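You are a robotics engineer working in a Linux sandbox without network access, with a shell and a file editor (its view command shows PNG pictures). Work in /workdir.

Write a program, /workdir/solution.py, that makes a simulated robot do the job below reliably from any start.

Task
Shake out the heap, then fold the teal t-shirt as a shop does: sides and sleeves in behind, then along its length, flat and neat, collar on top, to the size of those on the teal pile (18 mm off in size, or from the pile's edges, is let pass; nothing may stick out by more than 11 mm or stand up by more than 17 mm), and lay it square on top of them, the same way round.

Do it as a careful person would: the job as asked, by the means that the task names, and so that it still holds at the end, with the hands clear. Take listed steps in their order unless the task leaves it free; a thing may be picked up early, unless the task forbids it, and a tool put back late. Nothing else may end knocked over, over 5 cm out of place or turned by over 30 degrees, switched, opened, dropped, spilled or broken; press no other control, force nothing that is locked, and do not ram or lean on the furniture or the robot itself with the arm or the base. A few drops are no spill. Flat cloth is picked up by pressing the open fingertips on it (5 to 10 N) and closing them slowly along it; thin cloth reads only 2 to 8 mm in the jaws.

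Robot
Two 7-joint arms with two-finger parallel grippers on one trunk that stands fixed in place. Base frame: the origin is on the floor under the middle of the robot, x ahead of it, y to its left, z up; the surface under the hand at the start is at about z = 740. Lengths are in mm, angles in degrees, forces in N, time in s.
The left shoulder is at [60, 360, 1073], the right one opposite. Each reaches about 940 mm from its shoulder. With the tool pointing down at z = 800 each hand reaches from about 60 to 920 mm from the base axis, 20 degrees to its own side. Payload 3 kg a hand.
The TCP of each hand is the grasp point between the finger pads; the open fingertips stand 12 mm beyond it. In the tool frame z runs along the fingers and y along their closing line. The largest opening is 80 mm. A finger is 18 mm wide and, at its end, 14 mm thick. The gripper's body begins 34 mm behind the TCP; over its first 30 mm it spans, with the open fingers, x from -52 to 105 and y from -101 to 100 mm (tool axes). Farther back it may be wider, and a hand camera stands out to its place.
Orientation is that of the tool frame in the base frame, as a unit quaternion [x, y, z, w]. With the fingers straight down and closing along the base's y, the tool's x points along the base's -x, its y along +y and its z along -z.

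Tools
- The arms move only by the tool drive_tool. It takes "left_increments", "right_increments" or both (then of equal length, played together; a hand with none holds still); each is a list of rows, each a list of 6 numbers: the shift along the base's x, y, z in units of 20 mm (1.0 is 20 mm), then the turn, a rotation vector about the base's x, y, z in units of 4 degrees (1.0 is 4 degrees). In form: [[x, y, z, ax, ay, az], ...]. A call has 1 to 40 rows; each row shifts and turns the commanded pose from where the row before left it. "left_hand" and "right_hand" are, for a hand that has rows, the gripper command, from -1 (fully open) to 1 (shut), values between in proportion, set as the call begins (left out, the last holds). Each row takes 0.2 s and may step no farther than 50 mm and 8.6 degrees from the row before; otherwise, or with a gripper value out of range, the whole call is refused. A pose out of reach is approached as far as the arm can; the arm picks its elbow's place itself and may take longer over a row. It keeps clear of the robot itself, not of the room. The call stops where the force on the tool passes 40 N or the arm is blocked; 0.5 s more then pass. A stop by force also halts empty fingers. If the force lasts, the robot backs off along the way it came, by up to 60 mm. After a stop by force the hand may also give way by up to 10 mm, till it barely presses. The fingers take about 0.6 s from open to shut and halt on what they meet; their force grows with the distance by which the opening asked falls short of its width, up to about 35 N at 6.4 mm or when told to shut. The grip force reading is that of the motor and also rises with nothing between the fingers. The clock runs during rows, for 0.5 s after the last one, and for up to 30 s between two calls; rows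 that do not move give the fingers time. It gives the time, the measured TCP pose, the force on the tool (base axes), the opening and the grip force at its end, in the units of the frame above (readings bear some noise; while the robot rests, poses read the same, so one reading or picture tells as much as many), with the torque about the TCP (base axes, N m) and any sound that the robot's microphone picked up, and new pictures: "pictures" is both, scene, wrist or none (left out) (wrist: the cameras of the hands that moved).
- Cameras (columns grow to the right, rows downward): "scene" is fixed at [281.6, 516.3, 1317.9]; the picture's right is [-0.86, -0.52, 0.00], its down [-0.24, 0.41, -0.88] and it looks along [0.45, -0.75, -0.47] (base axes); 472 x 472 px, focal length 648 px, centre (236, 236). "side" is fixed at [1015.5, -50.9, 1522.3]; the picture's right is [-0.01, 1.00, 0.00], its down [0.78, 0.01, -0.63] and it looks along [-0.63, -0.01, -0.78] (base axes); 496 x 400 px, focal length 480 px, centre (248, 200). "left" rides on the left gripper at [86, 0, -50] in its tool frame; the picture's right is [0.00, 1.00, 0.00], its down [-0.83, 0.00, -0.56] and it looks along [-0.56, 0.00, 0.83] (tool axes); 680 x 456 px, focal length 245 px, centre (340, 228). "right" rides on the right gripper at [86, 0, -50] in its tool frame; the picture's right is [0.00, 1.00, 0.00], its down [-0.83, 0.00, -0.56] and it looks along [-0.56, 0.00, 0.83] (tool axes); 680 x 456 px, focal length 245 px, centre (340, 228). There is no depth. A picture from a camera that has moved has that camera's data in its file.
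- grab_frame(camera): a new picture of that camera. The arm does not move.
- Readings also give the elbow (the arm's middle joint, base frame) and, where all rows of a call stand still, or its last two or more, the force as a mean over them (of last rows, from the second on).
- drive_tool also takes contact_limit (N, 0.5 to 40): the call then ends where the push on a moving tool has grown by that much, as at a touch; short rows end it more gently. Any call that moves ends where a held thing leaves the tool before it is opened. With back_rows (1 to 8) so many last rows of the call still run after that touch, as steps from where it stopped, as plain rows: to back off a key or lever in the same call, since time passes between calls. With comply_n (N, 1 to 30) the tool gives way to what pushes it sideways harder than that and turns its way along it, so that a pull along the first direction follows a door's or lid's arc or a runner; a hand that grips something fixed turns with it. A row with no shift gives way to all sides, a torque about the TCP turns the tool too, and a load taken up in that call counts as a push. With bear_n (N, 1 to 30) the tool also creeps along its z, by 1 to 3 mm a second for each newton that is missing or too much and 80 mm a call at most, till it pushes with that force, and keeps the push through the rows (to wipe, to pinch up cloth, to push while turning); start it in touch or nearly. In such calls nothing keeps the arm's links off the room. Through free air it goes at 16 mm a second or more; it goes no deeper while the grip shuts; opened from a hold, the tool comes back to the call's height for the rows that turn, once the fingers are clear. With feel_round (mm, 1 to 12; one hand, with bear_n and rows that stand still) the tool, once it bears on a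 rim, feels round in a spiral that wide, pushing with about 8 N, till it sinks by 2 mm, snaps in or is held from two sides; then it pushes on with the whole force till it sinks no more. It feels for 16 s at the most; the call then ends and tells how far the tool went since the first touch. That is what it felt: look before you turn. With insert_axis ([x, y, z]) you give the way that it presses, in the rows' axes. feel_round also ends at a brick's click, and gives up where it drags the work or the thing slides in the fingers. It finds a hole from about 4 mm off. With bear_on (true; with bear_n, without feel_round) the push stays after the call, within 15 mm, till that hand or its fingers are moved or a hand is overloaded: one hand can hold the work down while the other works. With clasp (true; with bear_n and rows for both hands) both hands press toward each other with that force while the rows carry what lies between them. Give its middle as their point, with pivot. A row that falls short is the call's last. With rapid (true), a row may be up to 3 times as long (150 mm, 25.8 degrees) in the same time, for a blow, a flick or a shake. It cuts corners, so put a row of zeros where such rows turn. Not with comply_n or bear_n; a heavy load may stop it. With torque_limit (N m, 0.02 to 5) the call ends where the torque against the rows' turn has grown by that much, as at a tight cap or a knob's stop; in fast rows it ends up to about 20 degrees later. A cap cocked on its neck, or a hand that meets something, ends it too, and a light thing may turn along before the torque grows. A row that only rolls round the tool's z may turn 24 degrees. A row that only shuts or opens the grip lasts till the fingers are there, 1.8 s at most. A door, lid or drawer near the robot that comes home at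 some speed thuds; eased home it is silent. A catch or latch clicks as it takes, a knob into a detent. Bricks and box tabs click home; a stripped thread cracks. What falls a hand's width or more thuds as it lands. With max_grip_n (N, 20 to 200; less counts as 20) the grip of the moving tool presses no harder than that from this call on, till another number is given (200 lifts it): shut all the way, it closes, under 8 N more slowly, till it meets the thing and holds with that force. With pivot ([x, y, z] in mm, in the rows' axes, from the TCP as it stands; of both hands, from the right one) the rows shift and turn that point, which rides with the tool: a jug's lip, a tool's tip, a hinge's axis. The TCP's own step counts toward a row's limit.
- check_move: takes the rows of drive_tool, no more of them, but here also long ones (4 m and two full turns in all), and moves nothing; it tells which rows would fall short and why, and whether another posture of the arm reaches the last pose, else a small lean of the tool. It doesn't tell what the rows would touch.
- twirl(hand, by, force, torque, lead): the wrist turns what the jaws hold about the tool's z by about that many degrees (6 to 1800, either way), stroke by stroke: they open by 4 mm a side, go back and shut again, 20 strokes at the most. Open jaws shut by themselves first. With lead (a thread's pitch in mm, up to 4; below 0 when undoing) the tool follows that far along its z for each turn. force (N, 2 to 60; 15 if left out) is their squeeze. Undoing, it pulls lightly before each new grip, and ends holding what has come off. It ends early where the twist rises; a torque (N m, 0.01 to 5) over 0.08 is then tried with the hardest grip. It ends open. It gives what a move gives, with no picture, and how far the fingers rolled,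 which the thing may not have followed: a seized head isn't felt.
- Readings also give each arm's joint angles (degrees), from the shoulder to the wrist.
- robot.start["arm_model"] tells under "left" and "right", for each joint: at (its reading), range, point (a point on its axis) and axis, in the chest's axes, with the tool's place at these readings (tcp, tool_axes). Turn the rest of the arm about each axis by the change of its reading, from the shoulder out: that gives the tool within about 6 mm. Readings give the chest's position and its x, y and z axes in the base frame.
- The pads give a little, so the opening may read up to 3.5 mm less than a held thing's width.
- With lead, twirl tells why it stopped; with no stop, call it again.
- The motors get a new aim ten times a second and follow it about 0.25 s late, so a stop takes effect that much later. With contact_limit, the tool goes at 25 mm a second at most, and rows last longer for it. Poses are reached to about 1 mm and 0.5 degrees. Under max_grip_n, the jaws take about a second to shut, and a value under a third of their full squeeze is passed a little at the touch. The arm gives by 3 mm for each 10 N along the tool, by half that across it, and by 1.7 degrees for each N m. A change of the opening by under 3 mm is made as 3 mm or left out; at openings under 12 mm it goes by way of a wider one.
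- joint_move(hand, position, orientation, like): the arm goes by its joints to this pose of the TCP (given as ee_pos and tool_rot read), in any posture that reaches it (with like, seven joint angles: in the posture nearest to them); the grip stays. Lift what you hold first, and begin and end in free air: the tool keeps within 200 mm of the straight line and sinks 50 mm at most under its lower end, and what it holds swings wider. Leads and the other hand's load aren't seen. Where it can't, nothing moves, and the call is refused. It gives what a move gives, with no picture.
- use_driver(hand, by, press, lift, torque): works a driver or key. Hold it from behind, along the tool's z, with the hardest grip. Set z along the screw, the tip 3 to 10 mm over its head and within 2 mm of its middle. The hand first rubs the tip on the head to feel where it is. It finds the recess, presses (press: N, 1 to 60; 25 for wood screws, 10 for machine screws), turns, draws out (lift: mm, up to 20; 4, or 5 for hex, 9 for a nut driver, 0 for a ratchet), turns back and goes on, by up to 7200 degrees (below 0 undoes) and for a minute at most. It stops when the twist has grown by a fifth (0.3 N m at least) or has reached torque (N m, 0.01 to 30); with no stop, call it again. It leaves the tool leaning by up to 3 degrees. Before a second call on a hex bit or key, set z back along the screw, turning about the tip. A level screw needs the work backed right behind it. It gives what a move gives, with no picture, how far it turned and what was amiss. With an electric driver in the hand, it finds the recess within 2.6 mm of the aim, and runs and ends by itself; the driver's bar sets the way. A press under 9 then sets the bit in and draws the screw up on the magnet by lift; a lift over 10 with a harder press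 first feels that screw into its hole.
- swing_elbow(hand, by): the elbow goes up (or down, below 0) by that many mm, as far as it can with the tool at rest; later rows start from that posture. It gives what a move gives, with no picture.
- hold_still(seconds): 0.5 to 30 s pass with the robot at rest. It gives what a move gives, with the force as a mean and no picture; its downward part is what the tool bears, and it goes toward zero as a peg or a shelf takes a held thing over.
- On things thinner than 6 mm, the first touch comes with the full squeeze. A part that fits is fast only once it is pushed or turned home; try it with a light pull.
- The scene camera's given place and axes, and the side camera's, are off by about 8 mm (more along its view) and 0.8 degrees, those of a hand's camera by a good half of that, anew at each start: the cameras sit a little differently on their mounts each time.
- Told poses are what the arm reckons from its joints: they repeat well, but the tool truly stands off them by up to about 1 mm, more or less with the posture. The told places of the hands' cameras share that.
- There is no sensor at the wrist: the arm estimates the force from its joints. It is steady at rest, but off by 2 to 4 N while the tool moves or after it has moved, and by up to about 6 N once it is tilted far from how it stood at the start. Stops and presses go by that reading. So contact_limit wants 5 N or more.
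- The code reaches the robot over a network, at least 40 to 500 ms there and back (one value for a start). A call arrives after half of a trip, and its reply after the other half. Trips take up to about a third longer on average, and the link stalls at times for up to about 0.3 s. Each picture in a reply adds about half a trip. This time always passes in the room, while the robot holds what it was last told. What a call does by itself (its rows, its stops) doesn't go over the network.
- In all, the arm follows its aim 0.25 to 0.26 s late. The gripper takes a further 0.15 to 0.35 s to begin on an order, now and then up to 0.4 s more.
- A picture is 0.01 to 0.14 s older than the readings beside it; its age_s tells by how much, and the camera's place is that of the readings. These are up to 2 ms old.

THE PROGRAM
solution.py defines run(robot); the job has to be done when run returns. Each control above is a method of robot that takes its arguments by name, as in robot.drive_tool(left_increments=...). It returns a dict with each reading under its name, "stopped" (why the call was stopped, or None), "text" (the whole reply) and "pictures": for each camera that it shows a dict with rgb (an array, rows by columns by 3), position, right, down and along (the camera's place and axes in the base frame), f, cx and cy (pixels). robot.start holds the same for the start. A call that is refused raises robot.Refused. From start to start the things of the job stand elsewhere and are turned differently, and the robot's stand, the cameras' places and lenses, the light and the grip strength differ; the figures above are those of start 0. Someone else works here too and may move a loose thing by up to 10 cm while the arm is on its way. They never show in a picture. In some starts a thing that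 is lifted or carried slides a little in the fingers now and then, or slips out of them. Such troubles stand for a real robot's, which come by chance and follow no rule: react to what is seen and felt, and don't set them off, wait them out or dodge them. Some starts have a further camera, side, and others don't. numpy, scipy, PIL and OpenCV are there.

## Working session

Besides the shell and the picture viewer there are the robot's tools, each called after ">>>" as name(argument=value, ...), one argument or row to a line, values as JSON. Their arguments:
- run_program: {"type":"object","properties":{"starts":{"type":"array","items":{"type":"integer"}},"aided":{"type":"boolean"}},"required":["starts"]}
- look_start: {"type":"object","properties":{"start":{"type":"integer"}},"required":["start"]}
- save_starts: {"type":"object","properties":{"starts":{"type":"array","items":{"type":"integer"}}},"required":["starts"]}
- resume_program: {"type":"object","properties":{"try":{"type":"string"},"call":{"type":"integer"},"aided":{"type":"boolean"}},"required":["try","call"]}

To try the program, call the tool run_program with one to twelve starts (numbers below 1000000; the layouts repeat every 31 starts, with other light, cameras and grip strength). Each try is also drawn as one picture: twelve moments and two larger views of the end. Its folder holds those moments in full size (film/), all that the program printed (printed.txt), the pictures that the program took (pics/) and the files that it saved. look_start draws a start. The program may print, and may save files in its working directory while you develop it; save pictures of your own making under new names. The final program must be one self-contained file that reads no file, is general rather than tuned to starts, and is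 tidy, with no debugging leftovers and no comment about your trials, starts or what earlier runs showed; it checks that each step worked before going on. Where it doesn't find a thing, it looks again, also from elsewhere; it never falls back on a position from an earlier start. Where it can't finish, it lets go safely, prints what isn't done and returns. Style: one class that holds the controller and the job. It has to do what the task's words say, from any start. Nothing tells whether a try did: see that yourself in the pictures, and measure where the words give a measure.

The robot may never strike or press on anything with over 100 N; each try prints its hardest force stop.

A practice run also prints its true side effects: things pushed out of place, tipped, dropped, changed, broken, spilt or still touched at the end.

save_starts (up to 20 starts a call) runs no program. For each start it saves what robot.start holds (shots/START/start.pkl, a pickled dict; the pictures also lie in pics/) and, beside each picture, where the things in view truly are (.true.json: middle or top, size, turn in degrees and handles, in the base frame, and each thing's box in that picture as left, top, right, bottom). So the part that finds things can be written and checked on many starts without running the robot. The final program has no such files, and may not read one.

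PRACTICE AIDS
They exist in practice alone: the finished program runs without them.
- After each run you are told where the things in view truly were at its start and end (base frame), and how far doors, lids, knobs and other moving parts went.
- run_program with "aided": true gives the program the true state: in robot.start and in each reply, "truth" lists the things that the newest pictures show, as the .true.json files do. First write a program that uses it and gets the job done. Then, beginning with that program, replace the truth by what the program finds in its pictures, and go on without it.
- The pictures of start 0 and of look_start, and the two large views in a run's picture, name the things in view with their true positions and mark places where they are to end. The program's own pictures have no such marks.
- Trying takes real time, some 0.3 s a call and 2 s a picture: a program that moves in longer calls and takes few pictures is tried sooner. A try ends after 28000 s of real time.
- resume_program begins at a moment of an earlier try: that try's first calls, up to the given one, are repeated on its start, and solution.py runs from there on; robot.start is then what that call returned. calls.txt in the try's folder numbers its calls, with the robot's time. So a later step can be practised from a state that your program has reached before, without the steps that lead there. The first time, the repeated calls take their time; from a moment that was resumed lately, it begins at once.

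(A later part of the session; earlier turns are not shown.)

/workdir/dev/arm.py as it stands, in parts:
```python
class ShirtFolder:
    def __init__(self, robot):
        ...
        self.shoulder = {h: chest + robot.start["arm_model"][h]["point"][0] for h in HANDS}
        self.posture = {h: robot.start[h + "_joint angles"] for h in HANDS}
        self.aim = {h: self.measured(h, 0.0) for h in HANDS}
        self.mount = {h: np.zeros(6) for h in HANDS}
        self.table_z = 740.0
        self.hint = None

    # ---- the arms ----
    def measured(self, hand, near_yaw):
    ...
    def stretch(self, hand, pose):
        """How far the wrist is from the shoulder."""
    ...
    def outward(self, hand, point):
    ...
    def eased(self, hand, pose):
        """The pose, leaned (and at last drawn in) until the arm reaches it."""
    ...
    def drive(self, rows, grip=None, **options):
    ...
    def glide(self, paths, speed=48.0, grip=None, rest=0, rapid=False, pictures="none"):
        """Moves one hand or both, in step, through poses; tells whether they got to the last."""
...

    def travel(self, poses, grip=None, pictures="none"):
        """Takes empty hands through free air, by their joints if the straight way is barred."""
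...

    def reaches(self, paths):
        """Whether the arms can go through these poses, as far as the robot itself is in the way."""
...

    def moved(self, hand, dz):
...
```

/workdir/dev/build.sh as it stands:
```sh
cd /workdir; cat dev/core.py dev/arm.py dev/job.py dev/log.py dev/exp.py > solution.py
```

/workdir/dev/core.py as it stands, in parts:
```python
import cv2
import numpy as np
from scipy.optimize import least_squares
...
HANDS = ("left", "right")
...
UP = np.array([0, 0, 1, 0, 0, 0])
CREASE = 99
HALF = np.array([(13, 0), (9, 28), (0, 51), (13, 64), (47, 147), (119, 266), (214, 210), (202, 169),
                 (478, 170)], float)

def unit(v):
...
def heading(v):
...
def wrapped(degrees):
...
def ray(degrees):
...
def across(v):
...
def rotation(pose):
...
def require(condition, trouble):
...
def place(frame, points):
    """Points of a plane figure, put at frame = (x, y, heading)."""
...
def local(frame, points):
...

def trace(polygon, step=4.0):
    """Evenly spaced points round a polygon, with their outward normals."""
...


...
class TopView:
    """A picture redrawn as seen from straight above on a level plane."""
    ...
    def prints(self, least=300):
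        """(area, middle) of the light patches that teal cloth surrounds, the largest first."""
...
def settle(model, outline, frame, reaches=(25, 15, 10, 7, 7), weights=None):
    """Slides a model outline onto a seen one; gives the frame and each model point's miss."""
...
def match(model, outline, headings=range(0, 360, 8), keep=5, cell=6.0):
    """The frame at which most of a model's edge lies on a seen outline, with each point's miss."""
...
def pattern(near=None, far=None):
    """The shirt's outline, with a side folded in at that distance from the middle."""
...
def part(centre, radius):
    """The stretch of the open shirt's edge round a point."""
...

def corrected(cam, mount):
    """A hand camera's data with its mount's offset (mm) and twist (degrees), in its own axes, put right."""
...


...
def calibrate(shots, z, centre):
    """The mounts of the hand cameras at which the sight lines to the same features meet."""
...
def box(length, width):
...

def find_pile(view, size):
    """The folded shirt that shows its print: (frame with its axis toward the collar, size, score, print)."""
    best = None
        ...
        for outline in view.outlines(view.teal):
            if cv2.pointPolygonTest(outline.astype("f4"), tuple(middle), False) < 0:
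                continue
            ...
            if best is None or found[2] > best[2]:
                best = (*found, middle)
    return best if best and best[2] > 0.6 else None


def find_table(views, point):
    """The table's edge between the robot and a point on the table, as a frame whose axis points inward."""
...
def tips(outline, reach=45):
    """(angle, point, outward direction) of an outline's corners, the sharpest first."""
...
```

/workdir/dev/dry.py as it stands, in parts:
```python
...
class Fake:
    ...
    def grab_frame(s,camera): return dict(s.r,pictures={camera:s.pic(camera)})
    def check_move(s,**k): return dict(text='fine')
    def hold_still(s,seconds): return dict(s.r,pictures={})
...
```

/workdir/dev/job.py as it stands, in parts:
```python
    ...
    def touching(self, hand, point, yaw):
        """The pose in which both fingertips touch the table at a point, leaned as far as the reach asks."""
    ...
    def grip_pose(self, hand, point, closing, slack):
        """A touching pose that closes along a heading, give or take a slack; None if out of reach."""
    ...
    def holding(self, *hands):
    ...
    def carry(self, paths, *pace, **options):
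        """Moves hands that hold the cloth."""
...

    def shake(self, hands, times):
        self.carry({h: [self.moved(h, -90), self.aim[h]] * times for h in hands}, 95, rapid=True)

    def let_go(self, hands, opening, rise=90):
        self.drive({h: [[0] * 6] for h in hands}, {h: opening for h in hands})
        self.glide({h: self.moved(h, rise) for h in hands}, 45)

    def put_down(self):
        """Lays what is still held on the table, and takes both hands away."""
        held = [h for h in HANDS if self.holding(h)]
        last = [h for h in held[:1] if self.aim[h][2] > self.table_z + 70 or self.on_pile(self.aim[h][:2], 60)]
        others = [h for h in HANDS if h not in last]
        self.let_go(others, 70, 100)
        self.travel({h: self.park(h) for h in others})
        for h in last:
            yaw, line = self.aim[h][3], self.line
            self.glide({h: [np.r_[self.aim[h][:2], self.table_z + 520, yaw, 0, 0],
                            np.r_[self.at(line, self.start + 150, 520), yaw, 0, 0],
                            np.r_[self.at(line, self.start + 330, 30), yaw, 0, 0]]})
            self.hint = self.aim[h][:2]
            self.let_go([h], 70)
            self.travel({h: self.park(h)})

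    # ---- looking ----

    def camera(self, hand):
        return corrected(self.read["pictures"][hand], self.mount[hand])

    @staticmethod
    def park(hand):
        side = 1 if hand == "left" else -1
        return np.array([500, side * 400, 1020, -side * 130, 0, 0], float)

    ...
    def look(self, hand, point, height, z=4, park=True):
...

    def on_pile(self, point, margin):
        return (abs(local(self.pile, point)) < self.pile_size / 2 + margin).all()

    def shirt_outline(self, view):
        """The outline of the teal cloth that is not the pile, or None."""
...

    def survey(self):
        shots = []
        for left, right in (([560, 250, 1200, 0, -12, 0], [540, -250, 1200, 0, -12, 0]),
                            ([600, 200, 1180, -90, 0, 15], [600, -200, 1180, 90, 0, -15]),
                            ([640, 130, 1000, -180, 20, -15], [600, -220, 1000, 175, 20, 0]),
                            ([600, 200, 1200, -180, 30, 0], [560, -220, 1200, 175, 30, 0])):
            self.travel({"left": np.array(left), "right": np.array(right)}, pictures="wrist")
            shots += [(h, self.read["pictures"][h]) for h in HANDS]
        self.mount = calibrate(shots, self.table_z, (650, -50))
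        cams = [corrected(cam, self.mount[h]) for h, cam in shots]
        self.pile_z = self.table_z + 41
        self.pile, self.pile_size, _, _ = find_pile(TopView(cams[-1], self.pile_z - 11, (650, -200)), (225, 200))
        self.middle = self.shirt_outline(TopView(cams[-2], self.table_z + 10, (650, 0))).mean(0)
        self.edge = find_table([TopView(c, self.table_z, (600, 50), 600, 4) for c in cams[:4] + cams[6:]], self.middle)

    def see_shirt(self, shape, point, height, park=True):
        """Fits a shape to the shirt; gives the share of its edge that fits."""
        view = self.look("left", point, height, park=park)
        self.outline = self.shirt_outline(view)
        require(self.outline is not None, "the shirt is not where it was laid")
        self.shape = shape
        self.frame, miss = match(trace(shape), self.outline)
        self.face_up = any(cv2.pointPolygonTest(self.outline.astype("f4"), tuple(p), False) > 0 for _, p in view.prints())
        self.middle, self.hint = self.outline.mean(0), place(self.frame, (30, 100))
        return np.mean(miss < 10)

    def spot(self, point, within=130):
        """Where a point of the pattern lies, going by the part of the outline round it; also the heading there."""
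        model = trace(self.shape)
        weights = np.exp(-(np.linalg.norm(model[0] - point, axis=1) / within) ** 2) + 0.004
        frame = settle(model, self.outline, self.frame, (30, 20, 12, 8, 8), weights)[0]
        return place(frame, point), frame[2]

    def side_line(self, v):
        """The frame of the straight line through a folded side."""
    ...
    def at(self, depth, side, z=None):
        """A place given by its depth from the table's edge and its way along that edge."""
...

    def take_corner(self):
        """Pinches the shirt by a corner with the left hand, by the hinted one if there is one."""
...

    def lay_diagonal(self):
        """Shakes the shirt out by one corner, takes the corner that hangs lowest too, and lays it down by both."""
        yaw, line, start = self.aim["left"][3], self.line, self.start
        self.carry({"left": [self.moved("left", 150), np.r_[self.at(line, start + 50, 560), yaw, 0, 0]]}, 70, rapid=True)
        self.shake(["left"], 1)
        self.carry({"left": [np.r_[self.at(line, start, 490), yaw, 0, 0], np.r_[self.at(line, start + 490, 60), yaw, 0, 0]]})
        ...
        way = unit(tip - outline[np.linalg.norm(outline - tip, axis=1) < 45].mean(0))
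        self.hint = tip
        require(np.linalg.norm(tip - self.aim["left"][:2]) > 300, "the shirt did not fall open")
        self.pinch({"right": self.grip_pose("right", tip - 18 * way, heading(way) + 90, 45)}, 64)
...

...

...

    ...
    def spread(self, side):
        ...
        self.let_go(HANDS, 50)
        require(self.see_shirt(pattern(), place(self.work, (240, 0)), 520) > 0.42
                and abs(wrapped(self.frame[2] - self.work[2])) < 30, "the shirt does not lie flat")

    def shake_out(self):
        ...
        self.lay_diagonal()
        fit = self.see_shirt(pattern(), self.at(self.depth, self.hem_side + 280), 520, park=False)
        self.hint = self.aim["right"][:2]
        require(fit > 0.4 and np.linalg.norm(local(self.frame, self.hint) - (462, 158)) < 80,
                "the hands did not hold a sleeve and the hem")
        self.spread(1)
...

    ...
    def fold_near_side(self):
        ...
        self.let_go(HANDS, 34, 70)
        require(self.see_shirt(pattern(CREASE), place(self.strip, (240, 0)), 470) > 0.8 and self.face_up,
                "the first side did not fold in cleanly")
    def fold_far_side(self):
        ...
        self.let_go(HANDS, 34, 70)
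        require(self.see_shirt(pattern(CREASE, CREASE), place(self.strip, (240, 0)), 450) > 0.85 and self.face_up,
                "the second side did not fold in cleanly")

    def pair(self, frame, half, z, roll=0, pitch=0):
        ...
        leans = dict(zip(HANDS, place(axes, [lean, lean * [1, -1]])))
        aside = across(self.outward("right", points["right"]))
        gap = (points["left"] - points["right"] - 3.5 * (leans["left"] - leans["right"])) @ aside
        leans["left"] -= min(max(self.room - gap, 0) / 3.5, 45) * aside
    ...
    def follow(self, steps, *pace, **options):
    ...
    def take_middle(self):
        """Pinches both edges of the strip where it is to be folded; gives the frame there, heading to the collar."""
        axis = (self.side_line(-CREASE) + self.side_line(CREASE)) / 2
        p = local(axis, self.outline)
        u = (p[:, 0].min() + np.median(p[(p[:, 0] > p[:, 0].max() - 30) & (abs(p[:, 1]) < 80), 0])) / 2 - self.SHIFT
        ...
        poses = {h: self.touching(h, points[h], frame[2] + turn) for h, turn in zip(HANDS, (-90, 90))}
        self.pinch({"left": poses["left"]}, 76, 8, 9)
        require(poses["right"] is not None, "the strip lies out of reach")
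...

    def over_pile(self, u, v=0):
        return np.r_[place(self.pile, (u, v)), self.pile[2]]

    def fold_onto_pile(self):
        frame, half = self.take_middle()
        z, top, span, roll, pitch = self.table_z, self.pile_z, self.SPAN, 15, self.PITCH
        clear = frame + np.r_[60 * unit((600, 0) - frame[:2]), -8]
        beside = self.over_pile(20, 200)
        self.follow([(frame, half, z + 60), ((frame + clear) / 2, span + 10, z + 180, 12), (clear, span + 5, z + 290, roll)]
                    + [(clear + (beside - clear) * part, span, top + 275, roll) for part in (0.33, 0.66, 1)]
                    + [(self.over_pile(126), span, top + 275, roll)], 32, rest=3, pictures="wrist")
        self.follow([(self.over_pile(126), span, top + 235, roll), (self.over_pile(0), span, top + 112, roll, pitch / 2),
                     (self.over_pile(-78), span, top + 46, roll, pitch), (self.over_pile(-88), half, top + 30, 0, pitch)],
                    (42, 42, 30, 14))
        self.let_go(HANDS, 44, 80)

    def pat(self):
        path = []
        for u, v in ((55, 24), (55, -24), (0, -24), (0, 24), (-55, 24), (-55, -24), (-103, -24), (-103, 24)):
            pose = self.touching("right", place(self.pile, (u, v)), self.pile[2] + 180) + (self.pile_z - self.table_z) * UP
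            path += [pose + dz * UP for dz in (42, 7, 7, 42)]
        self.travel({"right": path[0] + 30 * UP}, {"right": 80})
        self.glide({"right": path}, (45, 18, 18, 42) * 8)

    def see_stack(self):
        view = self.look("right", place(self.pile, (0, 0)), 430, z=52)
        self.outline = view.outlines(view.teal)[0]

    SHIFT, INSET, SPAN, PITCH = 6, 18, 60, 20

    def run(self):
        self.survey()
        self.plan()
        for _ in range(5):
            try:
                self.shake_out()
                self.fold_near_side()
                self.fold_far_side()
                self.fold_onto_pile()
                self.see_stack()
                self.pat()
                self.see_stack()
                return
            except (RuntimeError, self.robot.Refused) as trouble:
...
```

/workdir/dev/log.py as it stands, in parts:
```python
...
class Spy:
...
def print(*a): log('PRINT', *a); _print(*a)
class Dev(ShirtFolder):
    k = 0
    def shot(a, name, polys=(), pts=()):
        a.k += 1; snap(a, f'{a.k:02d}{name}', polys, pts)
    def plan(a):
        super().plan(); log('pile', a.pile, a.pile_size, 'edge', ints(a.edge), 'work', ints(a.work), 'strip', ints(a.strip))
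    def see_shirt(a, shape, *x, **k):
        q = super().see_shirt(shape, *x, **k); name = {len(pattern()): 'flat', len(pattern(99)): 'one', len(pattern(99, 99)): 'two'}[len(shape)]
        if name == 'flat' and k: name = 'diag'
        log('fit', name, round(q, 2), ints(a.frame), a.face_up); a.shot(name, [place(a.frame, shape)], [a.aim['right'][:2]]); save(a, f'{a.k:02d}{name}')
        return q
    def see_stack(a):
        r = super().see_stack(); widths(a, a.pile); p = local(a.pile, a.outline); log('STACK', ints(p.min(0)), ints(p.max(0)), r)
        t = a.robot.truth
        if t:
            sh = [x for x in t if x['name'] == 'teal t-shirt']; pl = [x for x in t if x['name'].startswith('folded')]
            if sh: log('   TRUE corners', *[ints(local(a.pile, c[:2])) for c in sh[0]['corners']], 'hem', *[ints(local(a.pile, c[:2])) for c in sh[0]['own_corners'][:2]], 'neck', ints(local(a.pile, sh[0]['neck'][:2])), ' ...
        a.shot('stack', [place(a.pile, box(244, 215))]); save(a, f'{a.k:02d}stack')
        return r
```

View /tmp/m.png

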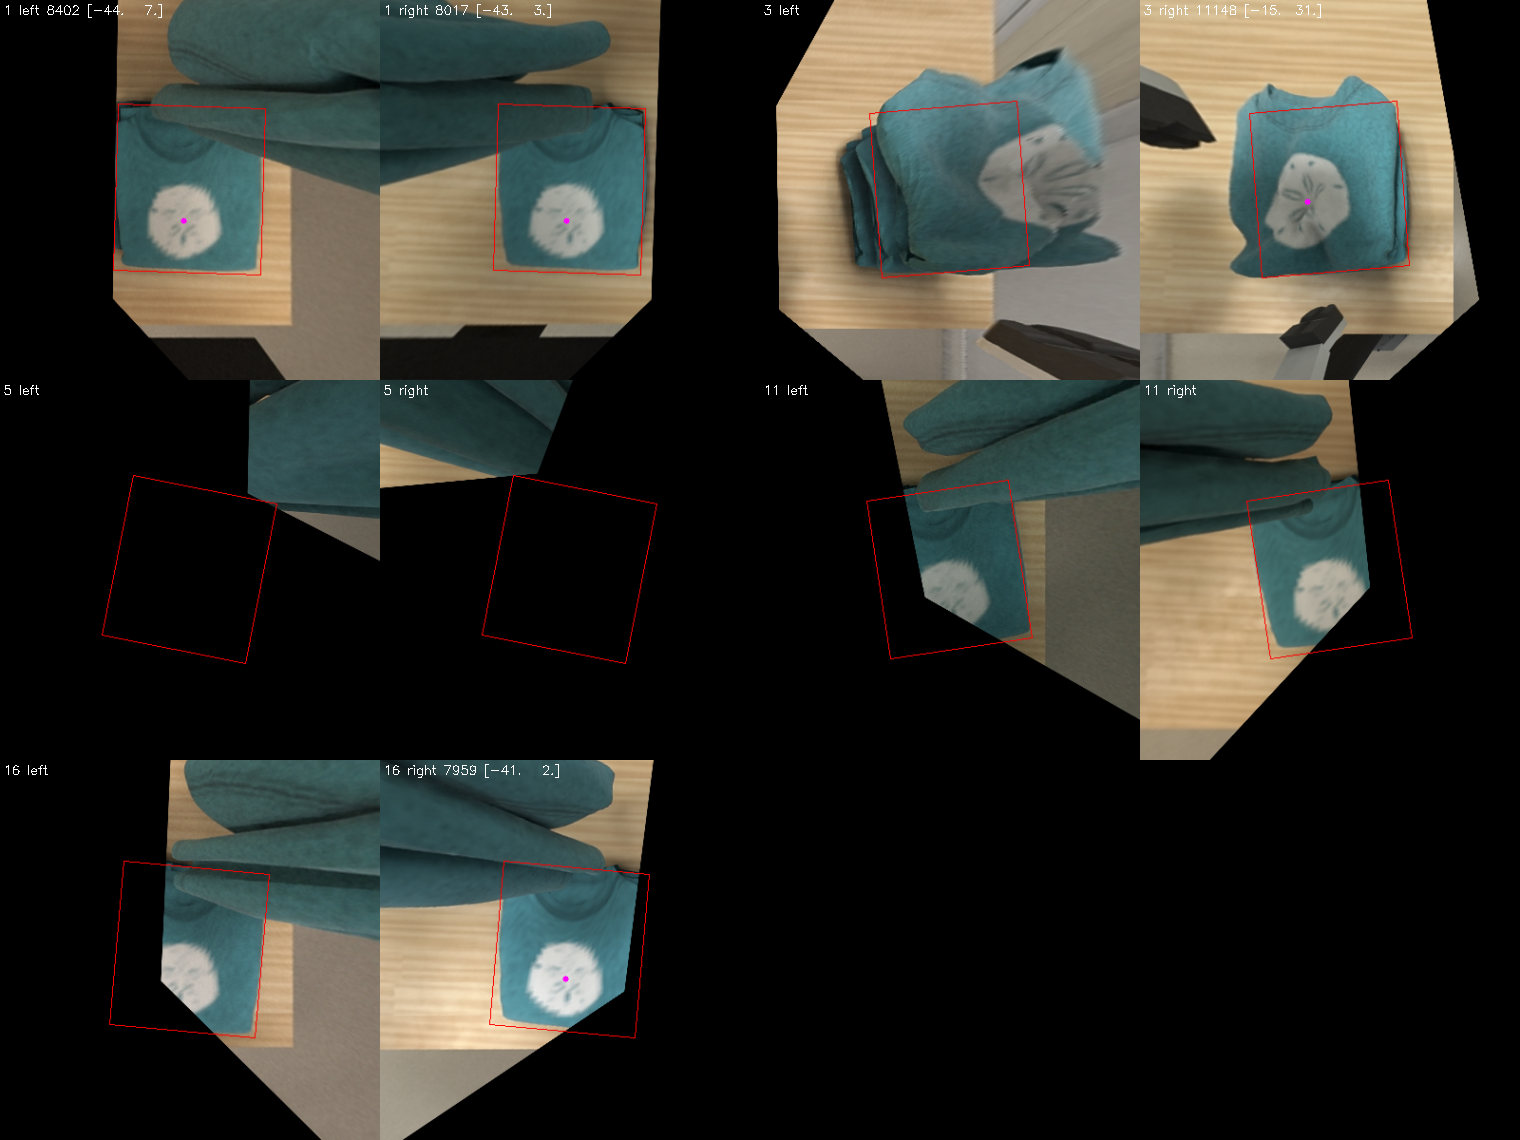

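```bash
cd /workdir; python3 - <<'E'
s=open('dev/arm.py').read()
s=s.replace('''        self.posture = {h: robot.start[h + "_joint angles"] for h in HANDS}
''','')
s=s.replace('''        self.hint = None
''','''        self.pile_z = self.table_z + 41
        self.pile = self.edge = self.middle = None
        self.laid = False
        self.drawn = 0.0
''')
old=s[s.index('    def travel('):s.index('    def reaches(')]
new='''    def swing(self, hand, pose):
        """Takes an empty hand to a pose by its joints, with the elbow outward."""
        side = 1 if hand == "right" else -1
        self.read = self.robot.joint_move(hand=hand, position=pose[:3].tolist(),
                                          orientation=rotation(pose).as_quat().tolist(),
                                          like=[40 * side, 5, -40 * side, 130, 0, 50, float(pose[3])])
        self.aim[hand] = self.measured(hand, pose[3])

    def travel(self, poses, grip=None, pictures="none"):
        """Takes empty hands through free air, by their joints if the straight way is barred."""
        if not self.glide(poses, 100, grip, rest=1, rapid=True, pictures=pictures):
            for h in sorted(poses, key=lambda h: -abs(poses[h][1])):
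                self.swing(h, self.eased(h, poses[h]))
            require(self.glide(poses, 100, grip, rest=1, rapid=True, pictures=pictures), "a hand found no way")

'''
s=s.replace(old,new)
open('dev/arm.py','w').write(s)

s=open('dev/job.py').read()
def swap(a,b,new):
    global s
    s=s.replace(s[s.index(a):s.index(b)],new)
swap('    def shake(','    # ---- looking','''    def shake(self, hands, times):
        self.carry({h: [self.moved(h, -self.SHAKE), self.aim[h]] * times for h in hands}, 130, rapid=True)

    def let_go(self, hands, opening, rise=90):
        self.drive({h: [[0] * 6] for h in hands}, {h: opening for h in hands})
        self.glide({h: self.moved(h, rise) for h in hands}, 45)

    def withdraw(self, hands):
        """Takes empty hands away from each other, then out to their sides."""
        for h in hands:
            apart = (self.aim[h] - self.aim[HANDS[h == "left"]])[:2]
            if np.linalg.norm(apart) < 280:
                self.glide({h: self.aim[h] + np.r_[70 * unit(apart), 40, 0, 0, 0]}, 30)
        for h in sorted(hands, reverse=True):
            self.swing(h, self.park(h))

    def put_down(self):
        """Lays what is still held on the table, and takes both hands away."""
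        last = [h for h in HANDS if self.holding(h) and self.aim[h][2] > self.table_z + 45][:1]
        others = [h for h in HANDS if h not in last]
        self.let_go(others, 70, 100)
        self.withdraw(others)
        for h in last:
            first, end = (150, 380) if h == "left" else (280, 30)
            self.glide({h: [np.r_[self.aim[h][:2], self.table_z + 520, self.aim[h][3], 0, 0],
                            np.r_[self.at(self.line, self.start + first, 480), self.aim[h][3], 0, 0],
                            np.r_[self.at(self.line, self.start + end, 30), self.aim[h][3], 0, 0]]})
            self.middle = self.at(self.line, self.start + 200)
            self.let_go([h], 70, 120)
            self.withdraw([h])

''')
swap('    def on_pile(','    def shirt_outline','''    def see_pile(self, z=30):
        """Finds the top shirt of the pile from above, looking from several places if need be."""
        first = np.array([620, -260]) if self.pile is None else self.pile[:2]
        for shift in ((0, 0), (-60, 120), (-60, -140), (90, 0)):
            found = find_pile(self.look("right", first + shift, 470, z))
            if found:
                self.pile, self.pile_size = found
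                return True
        return False

''')
swap('    def survey(','    def spot(','''    def survey(self):
        """Calibrates the hand cameras, and finds the pile, the heap and the table's edge."""
        shots = []
        for left, right in (([560, 250, 1200, 0, -12, 0], [540, -250, 1200, 0, -12, 0]),
                            ([600, 200, 1180, -90, 0, 15], [600, -200, 1180, 90, 0, -15]),
                            ([640, 130, 1000, -180, 20, -15], [600, -220, 1000, 175, 20, 0]),
                            ([600, 200, 1200, -180, 30, 0], [560, -220, 1200, 175, 30, 0])):
            self.travel({"left": np.array(left), "right": np.array(right)}, pictures="wrist")
            shots += [(h, self.read["pictures"][h]) for h in HANDS]
        self.mount = calibrate(shots, self.table_z, (650, -50))
        cams = [corrected(cam, self.mount[h]) for h, cam in shots]
        require(self.see_pile(), "the pile is not in sight")
        outlines = (self.shirt_outline(TopView(cam, self.table_z + 10, (650, 0))) for cam in cams[::-2] + cams[-2::-2])
        self.middle = next((outline.mean(0) for outline in outlines if outline is not None), self.pile[:2])
        self.edge = find_table([TopView(c, self.table_z, (600, 50), 600, 4) for c in cams[:4] + cams[6:]], self.middle)

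    def see_shirt(self, model, point, height, park=True):
        """Fits a model edge to the shirt; gives the share of it that fits."""
        view = self.look("left", point, height, park=park)
        self.outline = self.shirt_outline(view)
        require(self.outline is not None, "the shirt is not where it was laid")
        self.model, self.middle = model, self.outline.mean(0)
        self.frame, miss = match(model, self.outline)
        self.face_up = any(encloses(self.outline, middle) for _, middle in view.prints())
        return np.mean(miss < 10)

''')
s=s.replace('''        model = trace(self.shape)
        weights = np.exp(-(np.linalg.norm(model[0] - point, axis=1) / within) ** 2) + 0.004
        frame = settle(model, ''','''        weights = np.exp(-(np.linalg.norm(self.model[0] - point, axis=1) / within) ** 2) + 0.004
        frame = settle(self.model, ''')
swap('    def take_corner(','    def lay_diagonal(','''    def take_from_pile(self):
        pose = self.grip_pose("right", place(self.pile, (50, -40)), self.pile[2], 90)
        self.laid = False
        self.pinch({"right": pose if pose is None else pose + (self.pile_z - self.table_z) * UP}, 80, 22)
        self.put_down()

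    def take_corner(self):
        """Pinches the shirt with the left hand: by a shoulder if one lies open, else by the clearest corner."""
        for point, height in ((self.middle, 400), (place(self.work, (240, 0)), 560), (self.pile[:2] + (0, 150), 560)):
            outline = self.shirt_outline(self.look("left", point, height, z=8))
            if outline is not None:
                break
        self.laid = outline is None
        require(not self.laid, "the shirt is not in sight on the table")
        self.middle = outline.mean(0)
        grips = []
        for model, point, closing in ((sleeve(1), (64, 143), 59), (sleeve(-1), (64, -143), -59),
                                      (part(HALF[-1], 150), (462, 154), -45)):
            frame, miss = match(model, outline)
            if np.mean(miss < 8) > 0.84:
                grips.append((place(frame, point), frame[2] + closing, 50))
        grips += [(tip - 22 * way, heading(way) + 90, 80) for _, tip, way in tips(outline)]
        grips = [(self.grip_pose("left", point, closing, 30), opening, point) for point, closing, opening in grips
                 if local(self.edge, point)[0] > 15 and np.linalg.norm(point - self.missed) > 30]
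        pose, opening, self.missed = next((g for g in grips if g[0] is not None), (None, 0, self.middle))
        self.pinch({"left": pose}, opening)
        self.missed = np.zeros(2)

''')
s=s.replace('''        yaw, line, start = self.aim["left"][3], self.line, self.start
''','''        yaw, line, start = np.clip(self.aim["left"][3], -150, -40), self.line, self.start
''')
s=s.replace('''        self.hint = tip
''','')
s=s.replace('self.shake(["left"], 1)','self.shake(["left"], 2)')
s=s.replace('self.see_shirt(pattern(), place(self.work','self.see_shirt(trace(pattern()), place(self.work')
s=s.replace('''        fit = self.see_shirt(pattern(), self.at(self.depth, self.hem_side + 280), 520, park=False)
        self.hint = self.aim["right"][:2]
        require(fit > 0.4 and np.linalg.norm(local(self.frame, self.hint) - (462, 158)) < 80,
''','''        require(self.see_shirt(sleeve(1), self.at(self.depth, self.hem_side + 280), 520, park=False) > 0.85
                and np.linalg.norm(local(self.frame, self.aim["right"][:2]) - (462, 158)) < 80,
''')
s=s.replace('self.see_shirt(pattern(CREASE), ','self.see_shirt(trace(pattern(CREASE)), ')
s=s.replace('''        require(self.see_shirt(pattern(CREASE, CREASE), place(self.strip, (240, 0)), 450) > 0.85 and self.face_up,
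                "the second side did not fold in cleanly")
''','')
s=s.replace('''        aside = across(self.outward("right", points["right"]))
''','''        aside = ray(heading(self.outward("right", points["right"])) + self.aside)
''')
s=s.replace('''        axis = (self.side_line(-CREASE) + self.side_line(CREASE)) / 2
''','''        self.withdraw(HANDS)
        require(self.see_shirt(trace(pattern(CREASE, CREASE)), place(self.strip, (240, 0)), 450) > 0.85 and self.face_up,
                "the second side did not fold in cleanly")
        axis = (self.side_line(-CREASE) + self.side_line(CREASE)) / 2
''')
swap('''        self.pinch({"left": poses["left"]}, 76''','    def over_pile','''        require(all(p is not None for p in poses.values()), "the strip lies out of reach")
        self.swing("left", self.eased("left", poses["left"] + 140 * UP))
        self.pinch({"left": poses["left"]}, 76, 8, 9)
        tight = poses["right"] + np.r_[10 * unit(points["left"] - points["right"]), 0, 0, 0, 0]
        for self.room, self.aside in itertools.product((225, 250, 275, 300), (78, 100, 55)):
            aside = self.pair(frame, half, self.table_z + 52)["left"]
            if self.reaches({"left": [aside] * 3, "right": [self.aim["right"], tight + 90 * UP, tight]}):
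                break
        self.carry({"left": [self.moved("left", 15), aside]}, 25)
        self.pinch({"right": poses["right"]}, 76, 8, 9)
        self.carry({"right": self.moved("right", 25)}, 25)
        return frame, half

''')
s=s[:s.index('    def fold_onto_pile(')]+'''    def fold_onto_pile(self):
        """Lifts the strip by its middle, so that it folds in two, and lays it on the pile from the far end."""
        frame, half = self.take_middle()
        z, top, span, roll, pitch = self.table_z, self.pile_z, self.SPAN, self.ROLL, self.PITCH
        clear = frame + np.r_[60 * unit((600, 0) - frame[:2]), -8]
        beside = self.over_pile(20, 200)
        self.follow([(frame, half, z + 60), ((frame + clear) / 2, span + 10, z + 180, 12), (clear, span + 5, z + 290, roll)]
                    + [(clear + (beside - clear) * share, span, top + 275, roll) for share in (0.33, 0.66, 1)]
                    + [(self.over_pile(TOUCH_DOWN), span, top + 275, roll)], 32, rest=3)
        self.room = 200
        self.follow([(self.over_pile(TOUCH_DOWN), span, top + 235, roll), (self.over_pile(-3), span, top + 112, roll, pitch / 2),
                     (self.over_pile(-81), span, top + 46, roll, pitch), (self.over_pile(-91), half, top + 30, 0, pitch)],
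                    (42, 42, 30, 14))
        self.laid = True
        self.let_go(HANDS, 44, 80)
        self.withdraw(HANDS)

    # ---- at the pile ----

    def pressing(self, u, v):
        pose = self.touching("right", place(self.pile, (u, v)), self.pile[2] + 180)
        require(pose is not None, "the pile lies out of reach")
        return pose + (self.pile_z - self.table_z) * UP

    def shortfall(self, margin):
        """How far the pile must come for the left hand to reach over its far end."""
        hand = place(self.pile, (TOUCH_DOWN + margin, 60))
        for shift in range(0, 300, 5):
            point = hand - shift * ray(self.edge[2])
            if self.stretch("left", np.r_[point, self.pile_z + 240, 0, 64 * self.outward("left", point)]) < 712:
                break
        return shift

    def draw_pile_near(self):
        """Finds the pile again and, if it is too far for the left hand, slides it nearer."""
        require(self.see_pile(), "the pile is not in sight")
        way = ray(self.edge[2])
        for _ in range(4):
            if self.shortfall(0) == 0:
                return
            before, pose = self.pile[:2], self.pressing(-15, 0)
            self.travel({"right": pose + 50 * UP}, {"right": 80})
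            self.glide({"right": pose + 3 * UP}, 15)
            self.drive({"right": [[0] * 6] * 6}, bear_n=16)
            self.aim["right"] = self.measured("right", pose[3]) - 4.8 * UP
            self.glide({"right": self.aim["right"] - np.r_[self.shortfall(20) * way, 0, 0, 0, 0]}, 12)
            self.glide({"right": self.moved("right", 90)}, 30)
            require(self.see_pile(), "the pile is not in sight")
            self.drawn += (before - self.pile[:2]) @ way
        require(self.shortfall(-15) == 0, "the pile lies out of reach")

    def push_pile_back(self):
        """Pushes the pile by its lowest shirt to where it stood before it was drawn near."""
        for _ in range(3):
            if self.drawn < 25:
                return
            before, way = self.pile[:2], ray(self.edge[2])
            lean = 28 * ray(self.pile[2])
            behind, touch, end = (np.r_[place(self.pile, (u, 0)) + go * way, self.table_z + 23, self.pile[2] + 180, lean]
                                  for u, go in ((-152, 0), (-122, 0), (-122, self.drawn - 8)))
            self.travel({"right": behind + 100 * UP}, {"right": 80})
            self.glide({"right": [behind, touch, end]}, (25, 10, 12))
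            back = self.aim["right"] - np.r_[30 * ray(self.pile[2]), 0, 0, 0, 0]
            self.glide({"right": [back, back + 110 * UP]}, 30)
            self.pile[:2] = before + self.drawn / 2 * way
            if not self.see_pile(30 + 20 * self.laid):
                break
            self.drawn -= (self.pile[:2] - before) @ way

    def pat(self):
        path = [self.pressing(u, v) + dz * UP for u, v in self.PATS for dz in (42, 7, 7, 42)]
        self.travel({"right": path[0] + 30 * UP}, {"right": 80})
        self.glide({"right": path}, (45, 18, 18, 42) * (len(path) // 4))

    def check_stack(self):
        view = self.look("right", self.pile[:2], 430, z=52)
        self.outline = next((o for o in view.outlines(view.teal) if encloses(o, self.pile[:2])), None)
        require(self.outline is not None, "the shirt is not on the pile")
        overhang = abs(local(self.pile, self.outline)).max(0) - self.pile_size / 2 - (11, 7)
        offsets = [np.linalg.norm(local(self.pile, middle) - (-39, 0)) for _, middle in view.prints(4000)]
        require(overhang.max() < 17 and min(offsets, default=99) < 20, "the shirt does not lie square on the pile")

    SHIFT, INSET, SPAN, PITCH, ROLL, SHAKE, TRIES = 11, 18, 60, 10, 17, 115, 8
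    PATS = ((55, 24), (55, -24), (0, -24), (0, 24), (-55, 24), (-55, -24), (-103, -24), (-103, 24))

    def attempt(self, again):
        if again:
            self.put_down()
        if self.edge is None:
            self.survey()
        elif self.laid:
            self.take_from_pile()
            self.see_pile()
        self.plan()
        self.shake_out()
        self.fold_near_side()
        self.fold_far_side()
        self.draw_pile_near()
        self.fold_onto_pile()
        self.pat()
        self.check_stack()

    def run(self):
        for count in range(self.TRIES):
            try:
                self.attempt(count > 0)
                break
            except (RuntimeError, self.robot.Refused) as trouble:
                print(f"Setback: {trouble}.")
        else:
            print("Not done: the shirt does not lie folded on the pile.")
        self.push_pile_back()
'''
s=s.replace('''        self.missed = np.zeros(2)

''','''        self.missed = np.zeros(2)

''')
open('dev/job.py','w').write(s)
s=open('dev/arm.py').read()
s=s.replace('''        self.laid = False
''','''        self.missed = np.zeros(2)
        self.laid = False
''')
open('dev/arm.py','w').write(s)
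s=open('dev/job.py').read()
s=s.replace('before, way = self.pile[:2], ray(self.edge[2])','before, way = self.pile[:2].copy(), ray(self.edge[2])')
open('dev/job.py','w').write(s)

s=open('dev/core.py').read()
s=s.replace('import cv2\n','import itertools\n\nimport cv2\n',1)
s=s.replace('CREASE = 99\n','CREASE = 99\nTOUCH_DOWN = 122\n')
s=s.replace('''def corrected(''','''def sleeve(side):
    return part((120, 180 * side), 125)


def corrected(''')
s=s.replace('''def trace(''','''def encloses(outline, point):
    return cv2.pointPolygonTest(outline.astype("f4"), tuple(float(c) for c in point), False) > 0


def trace(''')
s=s.replace('if cv2.pointPolygonTest(outline.astype("f4"), tuple(middle), False) < 0:','if not encloses(outline, middle):')
s=s.replace('''def find_pile(view, size):
    """The folded shirt that shows its print: (frame with its axis toward the collar, size, score, print)."""''','''def find_pile(view, size=(225, 200)):
    """The folded shirt that shows its print, as (frame with its axis toward the collar, size); else None."""''')
s=s.replace('''                best = (*found, middle)
    return best if best and best[2] > 0.6 else None''','''                best = found
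    if best and best[2] > 0.8:
        return np.r_[best[0][:2], wrapped(best[0][2])], best[1]
    return None''')
open('dev/core.py','w').write(s)

s=open('dev/log.py').read()
s=s[:s.index('class Dev(')]+'''class Dev(ShirtFolder):
    k = 0; SCAN = False
    def shot(a, name, polys=(), pts=()):
        a.k += 1; snap(a, f'{a.k:02d}{name}', polys, pts)
    def plan(a):
        super().plan(); log('pile', a.pile, a.pile_size, 'edge', ints(a.edge), 'work', ints(a.work), 'strip', ints(a.strip))
    def see_pile(a, *x):
        r = super().see_pile(*x)
        log('PILE', r, r and (a.pile.round(1), ints(a.pile_size)), 'drawn', int(a.drawn), [(ints(x['centre'][:2]), x['yaw']) for x in a.robot.truth or [] if x['name'].startswith('folded')])
        return r
    def pinch(a, poses, opening, *x):
        import inspect
        if inspect.stack(0)[1].function == 'take_corner' and poses['left'] is not None: a.shot('corner', [], [poses['left'][:2]])
        super().pinch(poses, opening, *x)
        if inspect.stack(0)[1].function == 'take_middle': log('   joints', *[(ints(a.read[h + '_joint angles']), ints(a.read[h + '_elbow'])) for h in HANDS], getattr(a, 'room', 0), getattr(a, 'aside', 0))
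    def see_shirt(a, model, *x, **k):
        import inspect
        q = super().see_shirt(model, *x, **k); name = {'shake_out': 'diag', 'spread': 'flat', 'fold_near_side': 'one', 'take_middle': 'two'}.get(inspect.stack(0)[1].function, 'x')
        log('fit', name, round(q, 2), ints(a.frame), a.face_up); a.shot(name, [place(a.frame, model[0])], [a.aim['right'][:2]]); save(a, f'{a.k:02d}{name}')
        return q
    def pat(a):
        save(a, 'laid')
        if a.SCAN: scan(a, 'laid', a.pile, 41, 'right')
        super().pat()
        if a.SCAN: scan(a, 'pat', a.pile, 41, 'right')
    def check_stack(a):
        try: super().check_stack()
        finally:
            if a.outline is not None:
                widths(a, a.pile); p = local(a.pile, a.outline); log('STACK', ints(p.min(0)), ints(p.max(0)), 'print', [ints(local(a.pile, m)) for _, m in a.view.prints(4000)])
            t = a.robot.truth
            if t:
                sh = [x for x in t if x['name'] == 'teal t-shirt']; pl = [x for x in t if x['name'].startswith('folded')]
                if sh: log('   TRUE corners', *[ints(local(a.pile, c[:2])) for c in sh[0]['corners']], 'hem', *[ints(local(a.pile, c[:2])) for c in sh[0]['own_corners'][:2]], 'neck', ints(local(a.pile, sh[0]['neck'][:2])), 'top', sh[0]['top_z'] - 781, 'pile', [(ints(x['centre'][:2]), x['yaw']) for x in pl])
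            a.shot('stack', [place(a.pile, box(244, 215))]); save(a, f'{a.k:02d}stack')
'''
open('dev/log.py','w').write(s)
E
cat > dev/exp.py <<'E'
def run(robot):
    a = Dev(Spy(robot)); a.SCAN = True; a.TRIES = 4
    a.PITCH = {0: 0, 1: 20, 2: 10}[START % 3]
    log('PITCH', a.PITCH)
    a.run()
E
python3 - <<'E'
s=open('/workdir/dev/dry.py').read()
s=s.replace("S.SHIRT","S.pattern()")
s=s.replace("    def check_move(","""    def joint_move(s,hand,position,orientation,like):
        s.r=dict(s.r); s.r[hand+'_ee_pos']=position; s.r[hand+'_tool_rot']=orientation; s.r['text']=''; return s.r
    def check_move(""")
open('/workdir/dev/dry.py','w').write(s)
E
sh dev/build.sh; python3 dev/dry.py 0;  grep -v '^#\|^ *!' /tmp/dry_start0/log.txt | head -40
```

```text
PITCH 0
PILE True (array([ 660.7, -259. ,    4.9]), [209, 187]) drawn 0 []
pile [ 660.70336573 -259.00499103    4.93507791] [208.52884403 187.35299053] edge [452, 0, 0] work [675, 376, -90] strip [566, 359, -90]
fit diag 1.0 [781, 261, 216] True
STATE 02diag 22
fit flat 1.0 [660, 390, 272] True
STATE 03flat 32
fit one 1.0 [565, 386, 270] True
STATE 04one 41
PILE True (array([ 662.6, -259. ,    4.9]), [208, 187]) drawn 0 []
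fit two 1.0 [565, 385, 270] True
STATE 05two 52
   joints ([12, 10, 5, 104, -1, 66, 17], [192, 325, 1370]) ([1, -8, 3, 127, 1, 61, 4], [98, -355, 1397]) 0 0
   joints ([12, 10, 5, 104, -1, 66, 17], [192, 325, 1370]) ([1, -8, 3, 127, 1, 61, 4], [98, -355, 1397]) 225 78
STATE laid 70
   widths -92/91 -92/92 -91/91 -91/92 -91/92 -91/92 -91/92 -91/91 - length 207 max 184
STACK [-105, -92] [102, 93] print [[-38, 1]]
STATE 06stack 82
```

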